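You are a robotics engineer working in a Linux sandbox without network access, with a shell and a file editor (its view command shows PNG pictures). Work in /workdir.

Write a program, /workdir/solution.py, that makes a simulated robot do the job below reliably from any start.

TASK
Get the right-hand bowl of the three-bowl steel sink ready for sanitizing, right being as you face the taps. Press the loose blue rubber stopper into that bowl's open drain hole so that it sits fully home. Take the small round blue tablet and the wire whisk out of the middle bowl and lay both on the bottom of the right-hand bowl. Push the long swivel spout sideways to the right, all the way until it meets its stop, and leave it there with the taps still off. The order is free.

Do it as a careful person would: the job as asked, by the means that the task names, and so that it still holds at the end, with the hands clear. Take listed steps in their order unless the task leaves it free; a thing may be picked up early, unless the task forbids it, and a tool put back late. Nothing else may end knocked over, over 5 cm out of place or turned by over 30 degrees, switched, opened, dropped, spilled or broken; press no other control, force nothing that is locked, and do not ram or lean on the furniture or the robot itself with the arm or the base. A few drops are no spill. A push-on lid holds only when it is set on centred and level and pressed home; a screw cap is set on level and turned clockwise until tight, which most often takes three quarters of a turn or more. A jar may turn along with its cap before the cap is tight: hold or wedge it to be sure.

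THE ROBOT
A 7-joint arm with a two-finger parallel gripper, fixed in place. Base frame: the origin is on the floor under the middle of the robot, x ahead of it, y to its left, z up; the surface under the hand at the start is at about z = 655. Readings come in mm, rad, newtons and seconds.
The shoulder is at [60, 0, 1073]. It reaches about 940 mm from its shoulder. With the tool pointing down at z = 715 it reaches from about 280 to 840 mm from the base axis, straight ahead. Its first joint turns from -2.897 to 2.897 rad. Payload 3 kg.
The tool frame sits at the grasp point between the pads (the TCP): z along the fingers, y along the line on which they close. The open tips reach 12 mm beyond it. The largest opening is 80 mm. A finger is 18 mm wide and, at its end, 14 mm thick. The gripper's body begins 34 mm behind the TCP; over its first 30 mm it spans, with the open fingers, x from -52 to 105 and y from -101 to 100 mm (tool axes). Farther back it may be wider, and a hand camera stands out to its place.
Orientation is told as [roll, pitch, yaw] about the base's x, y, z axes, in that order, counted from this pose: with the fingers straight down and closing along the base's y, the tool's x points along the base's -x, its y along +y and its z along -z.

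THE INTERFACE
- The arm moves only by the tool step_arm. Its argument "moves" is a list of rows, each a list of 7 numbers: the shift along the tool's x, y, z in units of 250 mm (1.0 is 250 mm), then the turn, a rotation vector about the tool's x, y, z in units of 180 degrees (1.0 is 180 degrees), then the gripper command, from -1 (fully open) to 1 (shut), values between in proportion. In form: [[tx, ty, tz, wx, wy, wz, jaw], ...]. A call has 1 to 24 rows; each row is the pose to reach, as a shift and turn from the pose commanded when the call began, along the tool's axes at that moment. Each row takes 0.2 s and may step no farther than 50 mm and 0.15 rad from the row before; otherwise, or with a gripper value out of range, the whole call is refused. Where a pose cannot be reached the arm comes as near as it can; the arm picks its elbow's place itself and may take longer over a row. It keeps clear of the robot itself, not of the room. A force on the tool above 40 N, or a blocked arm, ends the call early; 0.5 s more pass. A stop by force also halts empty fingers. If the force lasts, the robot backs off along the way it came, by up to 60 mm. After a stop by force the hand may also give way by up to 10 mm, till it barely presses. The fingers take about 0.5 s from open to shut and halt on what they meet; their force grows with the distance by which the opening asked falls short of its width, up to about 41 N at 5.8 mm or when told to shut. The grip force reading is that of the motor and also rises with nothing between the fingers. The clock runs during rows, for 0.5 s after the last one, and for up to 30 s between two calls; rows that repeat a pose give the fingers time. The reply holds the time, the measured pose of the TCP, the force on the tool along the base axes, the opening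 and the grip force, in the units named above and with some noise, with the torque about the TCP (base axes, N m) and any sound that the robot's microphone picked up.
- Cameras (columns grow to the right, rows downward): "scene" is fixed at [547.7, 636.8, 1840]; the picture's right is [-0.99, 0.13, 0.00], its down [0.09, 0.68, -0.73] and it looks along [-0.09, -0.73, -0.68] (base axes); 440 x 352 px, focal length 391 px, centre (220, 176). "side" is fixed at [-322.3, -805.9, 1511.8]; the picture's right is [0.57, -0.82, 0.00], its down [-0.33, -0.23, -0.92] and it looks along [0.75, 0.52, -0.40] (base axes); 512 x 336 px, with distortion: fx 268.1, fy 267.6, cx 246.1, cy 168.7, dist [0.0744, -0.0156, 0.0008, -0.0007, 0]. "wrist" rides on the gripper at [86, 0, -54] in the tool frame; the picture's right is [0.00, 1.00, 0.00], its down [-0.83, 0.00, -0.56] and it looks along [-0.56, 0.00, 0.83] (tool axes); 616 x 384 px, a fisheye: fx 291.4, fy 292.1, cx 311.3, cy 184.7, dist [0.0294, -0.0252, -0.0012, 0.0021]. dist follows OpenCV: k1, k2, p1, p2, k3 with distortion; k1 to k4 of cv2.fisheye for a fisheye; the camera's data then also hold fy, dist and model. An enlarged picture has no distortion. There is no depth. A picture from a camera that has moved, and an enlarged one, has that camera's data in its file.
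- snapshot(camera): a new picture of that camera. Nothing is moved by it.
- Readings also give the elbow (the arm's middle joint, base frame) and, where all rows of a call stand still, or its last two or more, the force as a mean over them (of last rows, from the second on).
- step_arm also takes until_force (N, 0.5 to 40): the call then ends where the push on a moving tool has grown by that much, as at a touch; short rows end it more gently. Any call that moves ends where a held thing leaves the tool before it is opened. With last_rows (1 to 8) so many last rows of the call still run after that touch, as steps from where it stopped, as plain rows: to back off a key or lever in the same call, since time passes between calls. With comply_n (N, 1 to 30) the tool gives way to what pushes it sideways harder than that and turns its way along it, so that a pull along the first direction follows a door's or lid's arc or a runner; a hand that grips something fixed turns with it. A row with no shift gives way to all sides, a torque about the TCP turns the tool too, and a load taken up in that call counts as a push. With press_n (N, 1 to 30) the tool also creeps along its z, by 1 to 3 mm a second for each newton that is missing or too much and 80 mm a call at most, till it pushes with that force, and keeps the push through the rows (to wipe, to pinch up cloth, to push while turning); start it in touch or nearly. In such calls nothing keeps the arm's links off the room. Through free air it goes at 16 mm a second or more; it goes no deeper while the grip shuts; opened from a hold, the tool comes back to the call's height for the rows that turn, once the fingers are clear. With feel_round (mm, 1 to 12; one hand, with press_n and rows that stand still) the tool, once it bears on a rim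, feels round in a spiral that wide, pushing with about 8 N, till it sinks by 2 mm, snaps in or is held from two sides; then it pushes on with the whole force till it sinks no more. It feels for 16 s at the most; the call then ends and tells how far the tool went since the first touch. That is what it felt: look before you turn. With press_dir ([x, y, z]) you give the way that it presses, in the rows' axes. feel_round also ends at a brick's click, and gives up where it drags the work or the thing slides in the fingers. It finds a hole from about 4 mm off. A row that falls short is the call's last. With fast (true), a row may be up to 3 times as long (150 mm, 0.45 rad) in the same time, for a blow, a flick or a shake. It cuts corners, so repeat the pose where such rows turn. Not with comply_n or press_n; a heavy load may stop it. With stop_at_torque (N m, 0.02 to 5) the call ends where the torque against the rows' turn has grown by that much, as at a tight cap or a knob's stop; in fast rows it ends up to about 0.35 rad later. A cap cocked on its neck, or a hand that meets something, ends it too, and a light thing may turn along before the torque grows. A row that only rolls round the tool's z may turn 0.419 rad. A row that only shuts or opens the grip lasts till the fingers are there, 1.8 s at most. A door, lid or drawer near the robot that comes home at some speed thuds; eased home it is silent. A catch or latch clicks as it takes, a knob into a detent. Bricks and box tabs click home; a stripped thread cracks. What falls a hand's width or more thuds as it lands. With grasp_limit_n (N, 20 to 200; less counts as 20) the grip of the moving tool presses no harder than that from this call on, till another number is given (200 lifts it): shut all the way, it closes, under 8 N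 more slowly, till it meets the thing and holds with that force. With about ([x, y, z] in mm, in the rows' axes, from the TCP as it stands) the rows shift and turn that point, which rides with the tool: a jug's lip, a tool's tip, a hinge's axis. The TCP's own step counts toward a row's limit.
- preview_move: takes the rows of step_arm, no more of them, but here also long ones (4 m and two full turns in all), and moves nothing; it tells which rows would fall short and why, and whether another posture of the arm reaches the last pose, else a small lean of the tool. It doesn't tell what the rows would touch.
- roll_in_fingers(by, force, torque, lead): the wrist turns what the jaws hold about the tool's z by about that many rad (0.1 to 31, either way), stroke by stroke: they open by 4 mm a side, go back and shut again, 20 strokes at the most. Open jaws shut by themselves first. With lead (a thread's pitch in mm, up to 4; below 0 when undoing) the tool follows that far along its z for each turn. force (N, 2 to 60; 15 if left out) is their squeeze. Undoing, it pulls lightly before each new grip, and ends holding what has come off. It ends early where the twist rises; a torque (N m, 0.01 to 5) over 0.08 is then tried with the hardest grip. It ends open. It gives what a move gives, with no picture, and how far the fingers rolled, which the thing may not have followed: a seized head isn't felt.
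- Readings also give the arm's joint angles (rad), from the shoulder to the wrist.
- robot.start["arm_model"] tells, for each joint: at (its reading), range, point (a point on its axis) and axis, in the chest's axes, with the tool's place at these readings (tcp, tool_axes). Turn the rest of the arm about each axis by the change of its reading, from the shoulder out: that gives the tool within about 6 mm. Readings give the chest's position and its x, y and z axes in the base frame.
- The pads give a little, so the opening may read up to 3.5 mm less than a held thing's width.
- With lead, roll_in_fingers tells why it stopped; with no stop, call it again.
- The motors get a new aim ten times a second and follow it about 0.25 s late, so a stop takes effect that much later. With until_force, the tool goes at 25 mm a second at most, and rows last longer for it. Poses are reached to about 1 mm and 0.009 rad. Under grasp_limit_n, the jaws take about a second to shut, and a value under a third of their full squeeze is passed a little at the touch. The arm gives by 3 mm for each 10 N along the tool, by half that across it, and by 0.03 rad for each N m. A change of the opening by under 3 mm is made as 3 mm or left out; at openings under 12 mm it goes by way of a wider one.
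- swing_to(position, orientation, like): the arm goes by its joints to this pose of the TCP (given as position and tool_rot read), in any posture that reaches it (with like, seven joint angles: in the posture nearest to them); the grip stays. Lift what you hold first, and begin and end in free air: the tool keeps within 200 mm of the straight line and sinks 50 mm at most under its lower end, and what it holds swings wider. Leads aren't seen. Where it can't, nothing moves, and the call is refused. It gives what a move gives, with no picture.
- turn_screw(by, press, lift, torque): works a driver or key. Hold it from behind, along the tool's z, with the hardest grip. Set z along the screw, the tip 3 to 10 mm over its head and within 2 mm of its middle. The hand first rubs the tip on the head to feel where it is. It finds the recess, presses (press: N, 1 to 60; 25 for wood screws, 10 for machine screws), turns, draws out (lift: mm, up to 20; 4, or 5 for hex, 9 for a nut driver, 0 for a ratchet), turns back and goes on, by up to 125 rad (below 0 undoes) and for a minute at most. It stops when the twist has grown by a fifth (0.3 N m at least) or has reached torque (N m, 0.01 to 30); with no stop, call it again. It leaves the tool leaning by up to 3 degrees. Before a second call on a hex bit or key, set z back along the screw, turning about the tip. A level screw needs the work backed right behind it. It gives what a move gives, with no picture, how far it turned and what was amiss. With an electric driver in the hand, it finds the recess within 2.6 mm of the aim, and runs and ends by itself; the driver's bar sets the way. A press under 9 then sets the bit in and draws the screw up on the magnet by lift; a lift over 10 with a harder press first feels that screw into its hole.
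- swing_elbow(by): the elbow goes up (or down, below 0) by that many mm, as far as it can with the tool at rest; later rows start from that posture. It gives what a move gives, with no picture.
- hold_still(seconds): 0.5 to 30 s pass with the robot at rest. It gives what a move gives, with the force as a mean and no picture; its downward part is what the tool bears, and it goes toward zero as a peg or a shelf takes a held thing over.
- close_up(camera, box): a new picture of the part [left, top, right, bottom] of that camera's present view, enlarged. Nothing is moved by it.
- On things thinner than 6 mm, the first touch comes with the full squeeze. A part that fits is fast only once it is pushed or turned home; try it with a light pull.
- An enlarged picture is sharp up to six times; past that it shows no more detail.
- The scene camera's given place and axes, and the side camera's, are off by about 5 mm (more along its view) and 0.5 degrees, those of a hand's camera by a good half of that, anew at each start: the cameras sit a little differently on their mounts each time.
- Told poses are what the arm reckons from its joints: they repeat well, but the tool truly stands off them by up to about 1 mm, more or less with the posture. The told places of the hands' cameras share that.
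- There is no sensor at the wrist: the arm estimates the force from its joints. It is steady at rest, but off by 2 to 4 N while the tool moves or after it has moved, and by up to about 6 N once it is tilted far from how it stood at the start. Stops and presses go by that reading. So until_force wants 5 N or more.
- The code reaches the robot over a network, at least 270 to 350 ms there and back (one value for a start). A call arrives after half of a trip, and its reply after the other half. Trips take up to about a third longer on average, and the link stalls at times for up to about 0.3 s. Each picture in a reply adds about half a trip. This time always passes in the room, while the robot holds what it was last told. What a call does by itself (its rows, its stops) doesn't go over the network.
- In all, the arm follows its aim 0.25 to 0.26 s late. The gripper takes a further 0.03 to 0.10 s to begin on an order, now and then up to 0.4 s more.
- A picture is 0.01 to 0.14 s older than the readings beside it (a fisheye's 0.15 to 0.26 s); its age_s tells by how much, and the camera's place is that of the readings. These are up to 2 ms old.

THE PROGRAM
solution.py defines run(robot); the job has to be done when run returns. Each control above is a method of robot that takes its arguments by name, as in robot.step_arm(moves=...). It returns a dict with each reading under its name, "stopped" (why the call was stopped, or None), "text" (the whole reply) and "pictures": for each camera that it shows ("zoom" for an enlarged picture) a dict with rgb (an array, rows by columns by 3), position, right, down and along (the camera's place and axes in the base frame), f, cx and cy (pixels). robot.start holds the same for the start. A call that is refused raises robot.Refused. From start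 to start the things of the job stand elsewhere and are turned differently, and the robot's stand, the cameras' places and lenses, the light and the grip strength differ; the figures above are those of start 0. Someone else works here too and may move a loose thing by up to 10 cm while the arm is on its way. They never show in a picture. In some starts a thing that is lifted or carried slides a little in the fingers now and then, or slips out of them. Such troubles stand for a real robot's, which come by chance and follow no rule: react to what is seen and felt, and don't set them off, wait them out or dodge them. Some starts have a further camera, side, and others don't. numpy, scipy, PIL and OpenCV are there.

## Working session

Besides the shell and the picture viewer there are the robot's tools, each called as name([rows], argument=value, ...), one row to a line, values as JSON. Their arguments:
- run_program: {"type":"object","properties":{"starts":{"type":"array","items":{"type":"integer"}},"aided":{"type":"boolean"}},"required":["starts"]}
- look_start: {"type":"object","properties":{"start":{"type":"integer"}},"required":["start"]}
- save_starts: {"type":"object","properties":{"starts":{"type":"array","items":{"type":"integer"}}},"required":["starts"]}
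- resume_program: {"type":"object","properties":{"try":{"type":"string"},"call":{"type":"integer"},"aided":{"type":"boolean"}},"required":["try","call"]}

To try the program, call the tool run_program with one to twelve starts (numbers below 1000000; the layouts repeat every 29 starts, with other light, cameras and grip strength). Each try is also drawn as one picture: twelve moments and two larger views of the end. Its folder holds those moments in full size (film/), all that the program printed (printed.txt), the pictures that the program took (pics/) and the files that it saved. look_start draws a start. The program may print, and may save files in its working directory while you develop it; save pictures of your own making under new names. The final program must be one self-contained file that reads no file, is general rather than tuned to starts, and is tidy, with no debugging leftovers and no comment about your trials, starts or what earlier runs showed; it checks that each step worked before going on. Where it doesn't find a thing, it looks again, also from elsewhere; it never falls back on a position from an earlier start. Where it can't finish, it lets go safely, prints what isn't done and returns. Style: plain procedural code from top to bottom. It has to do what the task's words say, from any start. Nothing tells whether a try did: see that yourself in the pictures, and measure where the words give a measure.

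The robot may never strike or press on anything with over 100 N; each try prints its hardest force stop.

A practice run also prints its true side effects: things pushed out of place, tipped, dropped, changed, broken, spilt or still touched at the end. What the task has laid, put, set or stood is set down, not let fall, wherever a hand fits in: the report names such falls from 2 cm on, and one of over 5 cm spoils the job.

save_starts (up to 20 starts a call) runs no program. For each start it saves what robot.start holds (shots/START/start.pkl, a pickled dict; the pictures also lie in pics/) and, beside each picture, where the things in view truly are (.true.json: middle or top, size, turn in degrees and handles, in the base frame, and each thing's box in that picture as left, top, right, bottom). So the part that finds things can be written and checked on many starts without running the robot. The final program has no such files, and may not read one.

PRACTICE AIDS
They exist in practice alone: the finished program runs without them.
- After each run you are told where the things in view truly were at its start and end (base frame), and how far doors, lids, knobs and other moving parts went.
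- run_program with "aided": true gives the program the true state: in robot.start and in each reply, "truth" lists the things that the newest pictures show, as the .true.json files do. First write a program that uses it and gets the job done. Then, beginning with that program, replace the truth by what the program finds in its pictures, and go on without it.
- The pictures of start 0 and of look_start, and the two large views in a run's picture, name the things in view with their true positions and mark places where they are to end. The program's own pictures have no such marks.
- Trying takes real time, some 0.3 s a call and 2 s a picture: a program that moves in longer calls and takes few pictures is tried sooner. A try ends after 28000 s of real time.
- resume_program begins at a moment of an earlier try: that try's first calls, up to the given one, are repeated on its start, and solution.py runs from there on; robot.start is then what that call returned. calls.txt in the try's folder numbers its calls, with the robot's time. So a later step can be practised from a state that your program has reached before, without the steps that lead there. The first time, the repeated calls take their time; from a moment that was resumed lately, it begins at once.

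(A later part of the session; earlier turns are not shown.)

```bash
cd /workdir && cat runs/007_start4/printed.txt | head -150
```

```text
    plug [183. -39.] 681 0 0
    tablet [-100.  463.] 660 0 0
    whisk [ 78. 536.] 682 0 270
look_at ok t= 5.7 cpu 0.3 [  20.6    2.  1081.2] 80.0
    plug [183. -39.] 681 0 0
    tablet [-100.  463.] 660 0 0
    whisk [ 78. 536.] 682 0 270
look_at ok t= 11.8 cpu 0.3 [   5.7  450.1 1086.7] 80.0
place_plug FAILED the fingers missed the plug (opening 19 mm) [181.1 -38.2 703.8]
    plug [183. -38.] 681 0 0
    tablet [-100.  463.] 660 0 0
    whisk [ 78. 536.] 682 0 270
look_at ok t= 47.0 cpu 0.4 [  20.8    3.2 1073.8] 80.0
press_plug ok t= 65.1 cpu 0.8 [-6.00e-01 -3.00e-01  6.89e+02] 0.0
    plug [183. -38.] 681 0 0
    tablet [-100.  463.] 660 0 0
    whisk [ 78. 536.] 682 0 270
look_at ok t= 74.7 cpu 0.4 [-8.6800e+01  1.0000e+00  1.0695e+03] 79.4
    plug [183. -38.] 681 0 0
    tablet [-100.  463.] 660 0 0
    whisk [ 78. 536.] 682 0 270
look_at ok t= 81.9 cpu 0.3 [ -34.8  405.2 1071. ] 79.4
move_whisk ok t= 122.5 cpu 1.9 [-1.000e-01  1.000e-01  6.749e+02] 44.3
    plug [183. -38.] 681 0 0
    tablet [-100.  463.] 660 0 0
    whisk [-41. -31.] 682 0 213
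look_at ok t= 131.8 cpu 0.4 [ -32.6   51.2 1075.7] 80.0
    plug [183. -38.] 681 0 0
    tablet [-100.  463.] 660 0 0
    whisk [-41. -31.] 682 0 213
look_at ok t= 139.3 cpu 0.3 [ -76.3  468.6 1069.9] 80.0
move_tablet ok t= 182.9 cpu 1.8 [ 35.4 -44.2 668.3] 44.3
    plug [183. -38.] 681 0 0
    tablet [ 36. -44.] 660 0 0
    whisk [-41. -31.] 682 0 213
look_at ok t= 192.4 cpu 0.4 [ -35.6  -50.6 1074. ] 80.0
spout plan [  1.57   0.   264.47   0.49] 30.445860740479212
push 47.4 [  53.  644. 1181.] [7.1, 1.0, -1.0] None
push 38.4 [  25.  614. 1180.] [8.7, 0.9, 2.0] None
push 29.8 [   2.  582. 1180.] [5.8, 2.7, -0.8] None
push 21.4 [ -15.  547. 1180.] [5.4, 5.7, -0.1] None
push 12.7 [ -27.  508. 1180.] [4.5, 5.6, 0.8] None
push 4.2 [ -32.  470. 1180.] [2.4, 6.7, 2.0] None
push -4.6 [ -32.  429. 1180.] [2.3, 4.2, 1.8] None
push -13.1 [ -26.  390. 1180.] [4.1, 7.1, -0.8] None
push -21.7 [ -14.  352. 1180.] [2.4, 6.3, 4.3] None
push -30.4 [   3.  316. 1180.] [-0.3, 7.9, 4.0] None
push -38.9 [  26.  283. 1180.] [-1.7, 3.9, 1.9] None
   ! step_arm 240.2 stopped in row 24: the force on the tool changed by as much as was asked; the commanded pose now lies on the row's line, as far along as the tool got [599.4, -198.3, 1179.9] [-1.2, 2.5, -0.2] ['opening: 0.0', "stopped in row 24: the force on the tool changed by as much as was asked; the commanded pose now lies on the row's line, as far along as the tool got"]
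end -44.6 [  43.  264. 1180.] [-1.2, 2.5, -0.2] stopped in row 24: the force on the tool changed by as much as was asked; the commanded pose now lies on the row's line, as far along as the tool got
   ! step_arm 242.0 stopped in row 4: the force on the tool changed by as much as was asked; the commanded pose now lies on the row's line, as far along as the tool got [599.4, -198.4, 1180.0] [-1.5, 1.8, -0.5] ['opening: 0.0', "stopped in row 4: the force on the tool changed by as much as was asked; the commanded pose now lies on the row's line, as far along as the tool got"]
end -44.7 [  43.  264. 1180.] [-1.5, 1.8, -0.5] stopped in row 4: the force on the tool changed by as much as was asked; the commanded pose now lies on the row's line, as far along as the tool got
   ! step_arm 243.4 stopped in row 3: the force on the tool changed by as much as was asked; the commanded pose now lies on the row's line, as far along as the tool got [599.1, -198.6, 1179.4] [-1.2, 0.8, 0.2] ['opening: 0.0', "stopped in row 3: the force on the tool changed by as much as was asked; the commanded pose now lies on the row's line, as far along as the tool got"]
end -44.7 [  43.  263. 1179.] [-1.2, 0.8, 0.2] stopped in row 3: the force on the tool changed by as much as was asked; the commanded pose now lies on the row's line, as far along as the tool got
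push_spout ok t= 245.9 cpu 1.9 [  33.6  276.1 1238.9] 0.0
```

```bash
cd /workdir && cat src/a_head.py src/b_arm.py src/c_move.py
```

```text
"""Ready the right-hand bowl of a three-bowl sink for sanitizing.

The sink is found in the pictures, and all work is done in its own frame: the origin is on the
room's floor under the right-hand drain, u points to the taps, v to the left and z up (mm, rad).
Every move is first played through on a model of the arm and of the sink with its fittings.
"""
from types import SimpleNamespace

import cv2
import numpy as np
from scipy.optimize import least_squares
from scipy.spatial.transform import Rotation

# The sink.
BOTTOM, GRATE, RIM = 655.0, 639.0, 892.0
HALF = np.array([245.0, 219.0])
RIGHT, MIDDLE, LEFT = np.array([[0.0, 0.0], [0.0, 462.0], [0.0, 924.0]])
PIVOT = np.array([232.0, 450.0])
SPOUT = np.array([[0.0, 1010.0], [0.0, 1076.0], [188.0, 1177.0], [322.0, 1182.0], [336.0, 1138.0]])
SPOUT_TRAVEL = np.radians([54.0, -50.0])
BOXES = np.array([
    [[-315, -305, 0], [-245, 1230, 892]],       # front wall
    [[-315, -305, 0], [-276, 1230, 936]],       # front roll
    [[-315, -305, 0], [280, -219, 892]],        # right wall
    [[-315, -305, 0], [280, -255, 936]],        # right roll
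    [[-245, 219, 0], [245, 243, 892]],          # divider
    [[-245, 681, 0], [245, 705, 892]],          # divider
    [[245, -305, 0], [400, 1230, 892]],         # back wall
    [[270, -305, 0], [400, 1230, 1120]],        # backsplash
    [[355, -900, 0], [900, 1500, 2500]],        # wall behind
    [[-800, -900, 0], [400, -370, 2500]],       # wall to the right
    [[208, 280, 980], [280, 620, 1075]],        # taps
    [[130, -380, 1170], [360, -175, 1600]],     # presoak dispenser
    [[125, -260, 1055], [280, -175, 1180]],     # its hose
    [[130, 830, 770], [360, 960, 1600]],        # soap dispenser and its tubes
    [[-425, -120, 0], [-380, -72, 1190]],       # mop handle
], float)

# The loose things.
TABLET_RADIUS, TABLET_HEIGHT = 11.5, 11.0
PLUG_RADIUS, PLUG_DISC, PLUG_HEIGHT, KNOB_RADIUS = 41.0, 14.0, 52.0, 15.0
HANDLE_RADIUS, HANDLE_HEIGHT, HANDLE_SPAN = 10.0, 14.0, (-144.0, -34.0)
# Along the whisk from its middle: distance, height of its axis as it lies, and radius.
WHISK = np.array([[-134, 11, 10], [-40, 16, 10], [0, 19, 12], [40, 22, 21], [80, 26, 28], [118, 27, 26]], float)

# The arm: link offsets and twists, the sense and zero of each joint, and balls that cover its links.
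LINKS = [(0, 0, 0), (0, 0, -1), (0, 316, 1), (82.5, 0, 1), (-82.5, 384, -1), (0, 0, 1), (88, 0, 1)]
SENSE = np.array([1, 1, 1, -1, 1, -1, 1.0])
ZERO = np.array([0, 0, 0, 0, 0, np.pi, np.pi / 4])
FLANGE_TO_TCP = 207.0
STRAIGHT_ELBOW = 0.467
CHAINS = [
    (1, (0, -80, 0), (0, -170, 0), 60, 2), (2, (0, 0, -110), (30, 0, -50), 58, 2),
    (2, (82, 20, 0), (82, 60, 0), 55, 2), (3, (0, 0, 20), (0, 0, 60), 55, 2),
    (3, (-50, 50, 15), (-82, 100, 0), 58, 2), (4, (0, 0, -250), (0, 0, -215), 58, 2),
    (4, (0, 30, -190), (0, 55, -165), 48, 2), (4, (16, 82, -135), (16, 100, -45), 27, 4),
    (4, (-16, 82, -135), (-16, 100, -45), 27, 4), (4, (0, 40, 0), (0, 82, 0), 52, 3),
    (5, (0, 0, -5), (0, 0, 12), 50, 2), (5, (45, 0, 15), (45, 20, 15), 45, 2),
    (5, (88, -20, 0), (88, 45, 0), 46, 3), (6, (0, 0, 60), (0, 0, 80), 45, 2),
    (6, (28, 28, 80), (52, 52, 82), 29, 2), (7, (0, -73, -90), (0, 73, -90), 30, 5),
    (7, (0, -78, -57), (0, 78, -57), 22, 5), (7, (10, -93, -42), (10, 93, -42), 8, 2),
    (7, (-10, -93, -42), (-10, 93, -42), 8, 2), (7, (-50, -10, -47), (-50, -10, -79), 2, 2),
    (7, (-50, 10, -47), (-50, 10, -79), 2, 2), (7, (96, -11, -50), (108, -11, -68), 1, 2),
    (7, (96, 11, -50), (108, 11, -68), 1, 2), (7, (93, 0, -66), (93, 0, -66), 16, 1),
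    (7, (40, 0, -88), (64, 0, -79), 10, 2)]
BALLS = np.array([(link, *p, r) for link, a, b, r, n in CHAINS for p in np.linspace(a, b, n)])
BALL_LINK = BALLS[:, 0].astype(int)
FINGER = np.array([[0, 7, 4, 11], [0, 13, -12, 12], [0, 18, -27, 12]], float)
TIP, PAD_MIDDLE, PAD_HALF_WIDTH, FINGER_THICKNESS, WIDE = 12.0, 4.0, 9.0, 14.0, 80.0
DOWN = np.diag([-1.0, 1.0, -1.0])
UP = np.array([0.0, 0.0, 1.0])
CAMERA_AT = np.array([86.0, 0.0, -54.0])
CAMERA_TILT = 0.593
HOVER = 1000.0


# ---------------------------------------------------------------- arm model

def turn(axis, angle):
    """Rotation matrices about x, y or z (0, 1, 2) for any array of angles."""
    vectors = np.multiply.outer(np.asarray(angle, float), np.eye(3)[axis])
    return Rotation.from_rotvec(vectors.reshape(-1, 3)).as_matrix().reshape(vectors.shape + (3,))


def turn_between(start, end):
    """Rotation vectors that take the axes `start` to the axes `end`."""
    change = end @ np.swapaxes(start, -1, -2)
    return Rotation.from_matrix(change.reshape(-1, 3, 3)).as_rotvec().reshape(change.shape[:-1])


def link_frames(job, q):
    """Axes and origins of the seven links and of the tool, for any array of postures."""
    angle = q * SENSE + ZERO
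    x, y, z = (np.broadcast_to(row, q.shape[:-1] + (3,)) for row in job.axes)
    p = (job.shoulder - job.origin) @ job.axes
    axes, points = [], []
    for i, (a, d, twist) in enumerate(LINKS):
        if twist:
            y, z = twist * z, -twist * y
        p = p + a * x + d * z
        c, s = np.cos(angle[..., i, None]), np.sin(angle[..., i, None])
        x, y = c * x + s * y, c * y - s * x
        axes.append(np.stack([x, y, z], -1))
        points.append(p)
    axes.append(np.stack([(y - x) / 2 ** 0.5, -(x + y) / 2 ** 0.5, z], -1))
    points.append(p + FLANGE_TO_TCP * z)
    return np.stack(axes, -3), np.stack(points, -2)


def solve_joints(job, q, position, axes, rounds):
    """Least joint motion from q to the tool poses, as the arm itself does it; also the miss in mm."""
    for step in range(rounds + 1):
        frames, points = link_frames(job, q)
        error = np.concatenate([(position - points[..., 7, :]) / 300, turn_between(frames[..., 7, :, :], axes)], -1)
        if step == rounds:
            return q, 300 * np.linalg.norm(error, axis=-1)
        spin = frames[..., :7, :, 2] * SENSE[:, None]
        effect = np.concatenate([np.cross(spin, points[..., 7:, :] - points[..., :7, :]) / 300, spin], -1)
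        gram = np.swapaxes(effect, -1, -2) @ effect + 1e-4 * np.eye(6)
        change = (effect @ np.linalg.solve(gram, error[..., None]))[..., 0]
        q = q + change / np.maximum(1, np.abs(change).max(-1, keepdims=True) / 0.4)


def spout_points(angle, count=40):
    """Points along the spout's tube, swung by `angle` from straight ahead toward the left."""
    length = np.r_[0, np.cumsum(np.linalg.norm(np.diff(SPOUT, axis=0), axis=1))]
    reach, z = (np.interp(np.linspace(0, length[-1], count), length, column) for column in SPOUT.T)
    return np.c_[PIVOT[0] - reach * np.cos(angle), PIVOT[1] + reach * np.sin(angle), z]


def finger_balls(opening):
    one = FINGER + [0, opening / 2, 0, 0]
    return np.concatenate([one, one * [1, -1, 1, 1]])


def gap_between(centres, radii, others):
    """Smallest gap between balls that move and fixed balls (rows of x, y, z, radius)."""
    squares = (centres ** 2).sum(-1)[..., None] - 2 * centres @ others[:, :3].T + (others[:, :3] ** 2).sum(-1)
    return (np.sqrt(np.maximum(squares, 0)) - others[:, 3] - radii[..., None]).min((-1, -2))


def clearance(job, q, riders, things=None, spout=None):
    """Smallest gap in mm between the arm and its surroundings; nearness of a joint's end counts too.

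    `riders` are balls in the tool frame (fingers, what they hold), which may touch the bowl's bottom.
    `things` are fixed balls to keep off, and `spout` takes the place of the spout's balls.
    """
    frames, points = link_frames(job, q)
    body = points[..., BALL_LINK, :] + (frames[..., BALL_LINK, :, :] @ BALLS[:, 1:4, None])[..., 0]
    ridden = points[..., 7:, :] + riders[..., :3] @ np.swapaxes(frames[..., 7, :, :], -1, -2)
    centres = np.concatenate([body, ridden], -2)
    radii = np.concatenate([np.broadcast_to(BALLS[:, 4], body.shape[:-1]),
                            np.broadcast_to(riders[..., 3], ridden.shape[:-1])], -1)
    gaps = [(body[..., 2] - BALLS[:, 4] - BOTTOM).min(-1) + 4]
    for low, high in BOXES:
        out = np.maximum(low - centres, centres - high)
        distance = np.sqrt((np.maximum(out, 0) ** 2).sum(-1)) + np.minimum(out.max(-1), 0)
        gaps.append((distance - radii).min(-1))
    if spout is None:
        tube = np.concatenate([spout_points(angle, 24) for angle in job.spout])
        gaps.append(gap_between(centres, radii, np.c_[tube, np.full(len(tube), 22.0)]))
    elif len(spout):
        gaps.append(gap_between(body, radii[..., :len(BALLS)], spout))
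    if things is not None and len(things):
        gaps.append(gap_between(centres, radii, things) + 6)
    shoulder = (job.shoulder - job.origin) @ job.axes
    column = np.array([[*(shoulder - drop * UP), 115] for drop in range(0, 350, 70)])
    far = np.r_[BALL_LINK >= 5, np.ones(ridden.shape[-2], bool)]
    gaps.append(gap_between(centres[..., far, :], radii[..., far], column))
    hand, forearm = np.r_[BALL_LINK == 7, np.ones(ridden.shape[-2], bool)], np.flatnonzero(BALL_LINK == 4)[:-3]
    apart = np.linalg.norm(centres[..., hand, None, :] - body[..., None, forearm, :], axis=-1)
    gaps.append((apart - radii[..., hand, None] - BALLS[forearm, 4]).min((-1, -2)) - 5)
    gaps.append(200 * np.minimum(q - job.limits[:, 0], job.limits[:, 1] - q).min(-1))
    gaps.append(100 * (q[..., 3] - STRAIGHT_ELBOW))
    return np.min(gaps, axis=0)


def postures(job, position, axes):
    """One posture for each tool pose, with the elbow swung at random; also whether it gets there."""
    count = len(position)
    reach = (position - FLANGE_TO_TCP * axes[:, :, 2]) @ job.axes.T + job.origin - job.shoulder
    swing = job.random.normal(0, 0.45, count)
    q = np.tile([0.0, 0.3, 0.0, 1.7, 0.0, 1.1, 0.0], (count, 1))
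    q[:, 0] = np.arctan2(reach[:, 1], reach[:, 0]) - swing
    q[:, 2] = swing
    spin = np.swapaxes(link_frames(job, q)[0][:, 7], 1, 2) @ axes
    q[:, 6] = np.arctan2(spin[:, 1, 0] - spin[:, 0, 1], spin[:, 0, 0] + spin[:, 1, 1])
    q, miss = solve_joints(job, q, position, axes, 14)
    middle = job.limits.mean(1)
    return (q - middle + np.pi) % (2 * np.pi) - np.pi + middle, miss < 0.5


def awkwardness(job, q):
    """Cost, in mm of clearance, of an elbow swung sideways or a wrist near its straight line."""
    points = link_frames(job, q)[1]
    across = np.cross(points[..., 4, :] - points[..., 0, :], UP)
    across /= np.linalg.norm(across, axis=-1, keepdims=True)
    sideways = ((points[..., 3, :] - points[..., 0, :]) * across).sum(-1)
    return np.abs(sideways) / 40 + 3 * np.maximum(np.abs(q[..., 4]) - 1.0, 0)


def best_poses(job, family, low, high, things=None, enough=30.0, keep=30):
    """Search a family of tool poses for those with most room and least cost.

    family(numbers) gives the positions, axes, riders and costs for rows of numbers between low and high.
    """
    low, high = np.array(low, float), np.array(high, float)
    numbers = job.random.uniform(low, high, (900, len(low)))
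    q, pool = None, None
    for spread in (0.06, 0.03, 0.015, None):
        position, axes, riders, cost = family(numbers)
        if q is None:
            q, reached = postures(job, position, axes)
        else:
            q, miss = solve_joints(job, q, position, axes, 5)
            reached = miss < 0.5
        room = np.where(reached, clearance(job, q, riders, things), -999)
        cost = cost + awkwardness(job, q)
        new = [numbers, q, room, cost]
        pool = new if pool is None else [np.concatenate(pair) for pair in zip(pool, new)]
        order = np.argsort(pool[3] - np.minimum(pool[2], enough))
        chosen = []
        for i in order[:600]:
            if len(chosen) < keep and (np.abs(pool[1][chosen] - pool[1][i]).max(-1, initial=0) > 0.15).all():
                chosen.append(i)
        pool = [part[chosen] for part in pool]
        if spread:
            numbers, q = np.repeat(pool[0], 14, 0), np.repeat(pool[1], 14, 0)
            numbers = np.clip(numbers + job.random.normal(0, spread, numbers.shape) * (high - low), low, high)
            q = q + job.random.normal(0, 2.5 * spread, q.shape)
    position, axes, riders, _ = family(pool[0])
    riders = np.broadcast_to(riders, (len(position),) + riders.shape[-2:])
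    return SimpleNamespace(numbers=pool[0], q=pool[1], room=pool[2], cost=pool[3],
                           position=position, axes=axes, riders=riders)


def between(start, end, count):
    """`count` poses on the straight way from one (position, axes) to another, the first left out."""
    spin = turn_between(start[1], end[1])
    poses = []
    for part in np.linspace(0, 1, count + 1)[1:]:
        change = Rotation.from_rotvec((part * spin).reshape(-1, 3)).as_matrix().reshape(spin.shape + (3,))
        poses.append((start[0] + part * (end[0] - start[0]), change @ start[1]))
    return poses


def rehearse(job, q, poses, riders, things=None, spout=None):
    """Follow tool poses on the model; gives the last posture and the least clearance on the way."""
    room = np.inf
    for position, axes in poses:
        before = q
        q, miss = solve_joints(job, q, position, axes, 3)
        smooth = (miss < 1) & (np.abs(q - before).max(-1) < 0.5)
        room = np.minimum(room, np.where(smooth, clearance(job, q, riders, things, spout), -999))
    return q, room


# ---------------------------------------------------------------- moving

class Setback(Exception):
    """A step did not go as planned; the caller backs out and looks again."""


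def note(job, reply):
    """Keep the readings of a move, with the tool's pose in the sink's frame."""
    job.reply = reply
    job.q = np.array(reply["joint angles"], float)
    job.position = (np.array(reply["position"]) - job.origin) @ job.axes
    job.tool = job.axes.T @ Rotation.from_euler("xyz", reply["tool_rot"]).as_matrix() @ DOWN
    return reply


def step_through(job, poses, **options):
    """Send tool poses as rows, in as many calls as it takes; False if a call was cut short."""
    for first in range(0, len(poses), 24):
        rows = [[*((position - job.position) @ job.tool / 250), *(turn_between(job.tool, axes) @ job.tool / np.pi),
                 1 - 2 * job.opening / WIDE] for position, axes in poses[first:first + 24]]
        if note(job, job.robot.step_arm(moves=np.round(rows, 6).tolist(), **options))["stopped"]:
            return False
    return True


def poses_along(start, corners, pace):
    """Poses at most `pace` mm apart on the straight ways from `start` through the corner poses."""
    poses = []
    for corner in corners:
        length = max(np.linalg.norm(corner[0] - start[0]), 300 * np.linalg.norm(turn_between(start[1], corner[1])))
        poses += between(start, corner, max(1, int(np.ceil(length / pace))))
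        start = corner
    return poses


def move(job, corners, pace=28.0, **options):
    """Go straight through the corner poses, `pace` mm to a row; False if it was cut short."""
    return step_through(job, poses_along((job.position, job.tool), corners, pace), **options)


def set_fingers(job, opening, **options):
    """Open or shut the fingers where the tool stands; gives the opening that they reach."""
    job.opening = opening
    step_through(job, [(job.position, job.tool)] * 3, **options)
    return job.reply["opening"]


def riders_now(job):
    return np.concatenate([finger_balls(job.reply["opening"]), job.load])


def travel(job, target):
    """Swing by the joints to a posture above the sink, by way of another one if that gives more room."""
    riders = riders_now(job)

    def room_between(a, b):
        part = np.linspace(0, 1, 25)[:, None, None]
        return clearance(job, a + part * (b - a), riders).min(0)

    def above_sink(n):
        return n[:, :3], turn(2, n[:, 3]) @ turn(1, n[:, 4]) @ DOWN, riders, 10 * np.abs(n[:, 4])

    route = [target]
    wanted = min(30, clearance(job, np.array([job.q, target]), riders).min() - 3)
    direct = room_between(job.q[None], target[None])[0]
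    if direct < wanted:
        stops = best_poses(job, above_sink, [-260, 0, HOVER, -4, -0.3], [0, 520, 1300, 4, 0.3], enough=45, keep=40).q
        stops = np.concatenate([stops, (job.q + target) / 2 + job.random.normal(0, 0.2, (120, 7))])
        room = np.minimum(room_between(job.q[None], stops), room_between(stops, target[None]))
        length = np.linalg.norm(stops - job.q, axis=1) + np.linalg.norm(stops - target, axis=1)
        best = np.argmax(np.minimum(room, wanted) - 2 * length)
        if max(room[best], direct) < min(8, wanted):
            raise Setback("no clear way above the sink")
        if room[best] > direct:
            route.insert(0, stops[best])
    for goal in route:
        start = job.q
        points = link_frames(job, np.linspace(start, goal, 10))[1][:, 7]
        length = np.linalg.norm(np.diff(points, axis=0), axis=1).sum()
        count = int(max(length / 350, np.abs(goal - start).max() / 2.0)) + 1
        for q in np.linspace(start, goal, count + 1)[1:]:
            frames, points = link_frames(job, q)
            angles = Rotation.from_matrix(job.axes @ frames[7] @ DOWN).as_euler("xyz")
            reply = job.robot.swing_to(position=(job.axes @ points[7] + job.origin).tolist(),
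                                       orientation=angles.tolist(), like=q.tolist())
            if note(job, reply)["stopped"] or np.abs(job.q - q).max() > 0.3:
                raise Setback(f"a swing fell short ({reply['stopped']})")


def plan_way(job, goals, things=None, lift=70.0, variants=10):
    """Choose one of the goal poses and a way from it up out of its bowl.

    Gives the goal, the corner poses from the goal upward, the posture at the top and the room on the way.
    """
    pick = np.repeat(np.arange(len(goals.q)), variants)
    start, riders = (goals.position[pick], goals.axes[pick]), goals.riders[pick]
    free = np.array([-70.0, 0.0, 0.0]) + np.where(start[0][:, 1:2] > MIDDLE[1] / 2, [0, MIDDLE[1] - 40, 0], [0, 30, 0])
    inward = (free - start[0]) * [1, 1, 0]
    upright = turn_between(start[1], Rotation.from_rotvec(np.cross(UP, start[1][:, :, 2])).as_matrix() @ start[1])
    shift, level, higher = job.random.uniform(0, 1, (3, len(pick), 1)) * (np.arange(len(pick)) % variants > 0)[:, None]
    corners = [start, (start[0] + lift * UP, start[1])]
    for height, part in ((np.maximum(850, start[0][:, 2:] + lift), 0.7), (HOVER + 60 * higher, 1.0)):
        position = start[0] * [1, 1, 0] + part * shift * inward + np.maximum(height, corners[1][0][:, 2:]) * UP
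        corners.append((position, Rotation.from_rotvec(part * level * upright).as_matrix() @ start[1]))
    q, low = rehearse(job, goals.q[pick], between(corners[0], corners[1], 3), riders, things)
    q, high = rehearse(job, q, between(corners[1], corners[2], 6) + between(corners[2], corners[3], 7), riders, things)
    low = np.minimum(low, goals.room[pick])
    score = np.minimum(np.minimum(low, high), 30) + 0.4 * np.minimum(high, 35) - goals.cost[pick] - shift[:, 0] - level[:, 0]
    best = int(np.argmax(score))
    return SimpleNamespace(corners=[(p[best], axes[best]) for p, axes in corners], top=q[best], q=goals.q[pick[best]],
                           numbers=goals.numbers[pick[best]], riders=riders[best], room=min(low[best], high[best]),
                           high_room=high[best], things=things)


def go_down(job, way, opening=None):
    """Travel to the top of a planned way and follow it down to the corner just above its goal."""
    if way.room < 3:
        raise Setback("no room for the hand there")
    travel(job, way.top)
    if opening is not None:
        job.opening = opening
    job.way_out = way.corners[2:]
    guard = {} if way.high_room > 18 else {"until_force": 12}
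    if not move(job, way.corners[:0:-1], **guard):
        raise Setback(f"stopped on the way down ({job.reply['stopped']})")


def go_up(job, lift=70.0):
    """Rise out of the bowl from where the tool stands, with whatever it holds."""
    if job.position[2] > HOVER - 25:
        return
    here = SimpleNamespace(q=job.q[None], position=job.position[None], axes=job.tool[None], numbers=np.zeros((1, 1)),
                           riders=riders_now(job)[None], room=np.array([30.0]), cost=np.zeros(1))
    way = plan_way(job, here, lift=lift, variants=60)
    guard = {} if way.high_room > 18 else {"until_force": 15}
    if not (move(job, way.corners[1:2], pace=12) and move(job, way.corners[2:], pace=22, **guard)):
        raise Setback(f"stopped on the way up ({job.reply['stopped']})")
```

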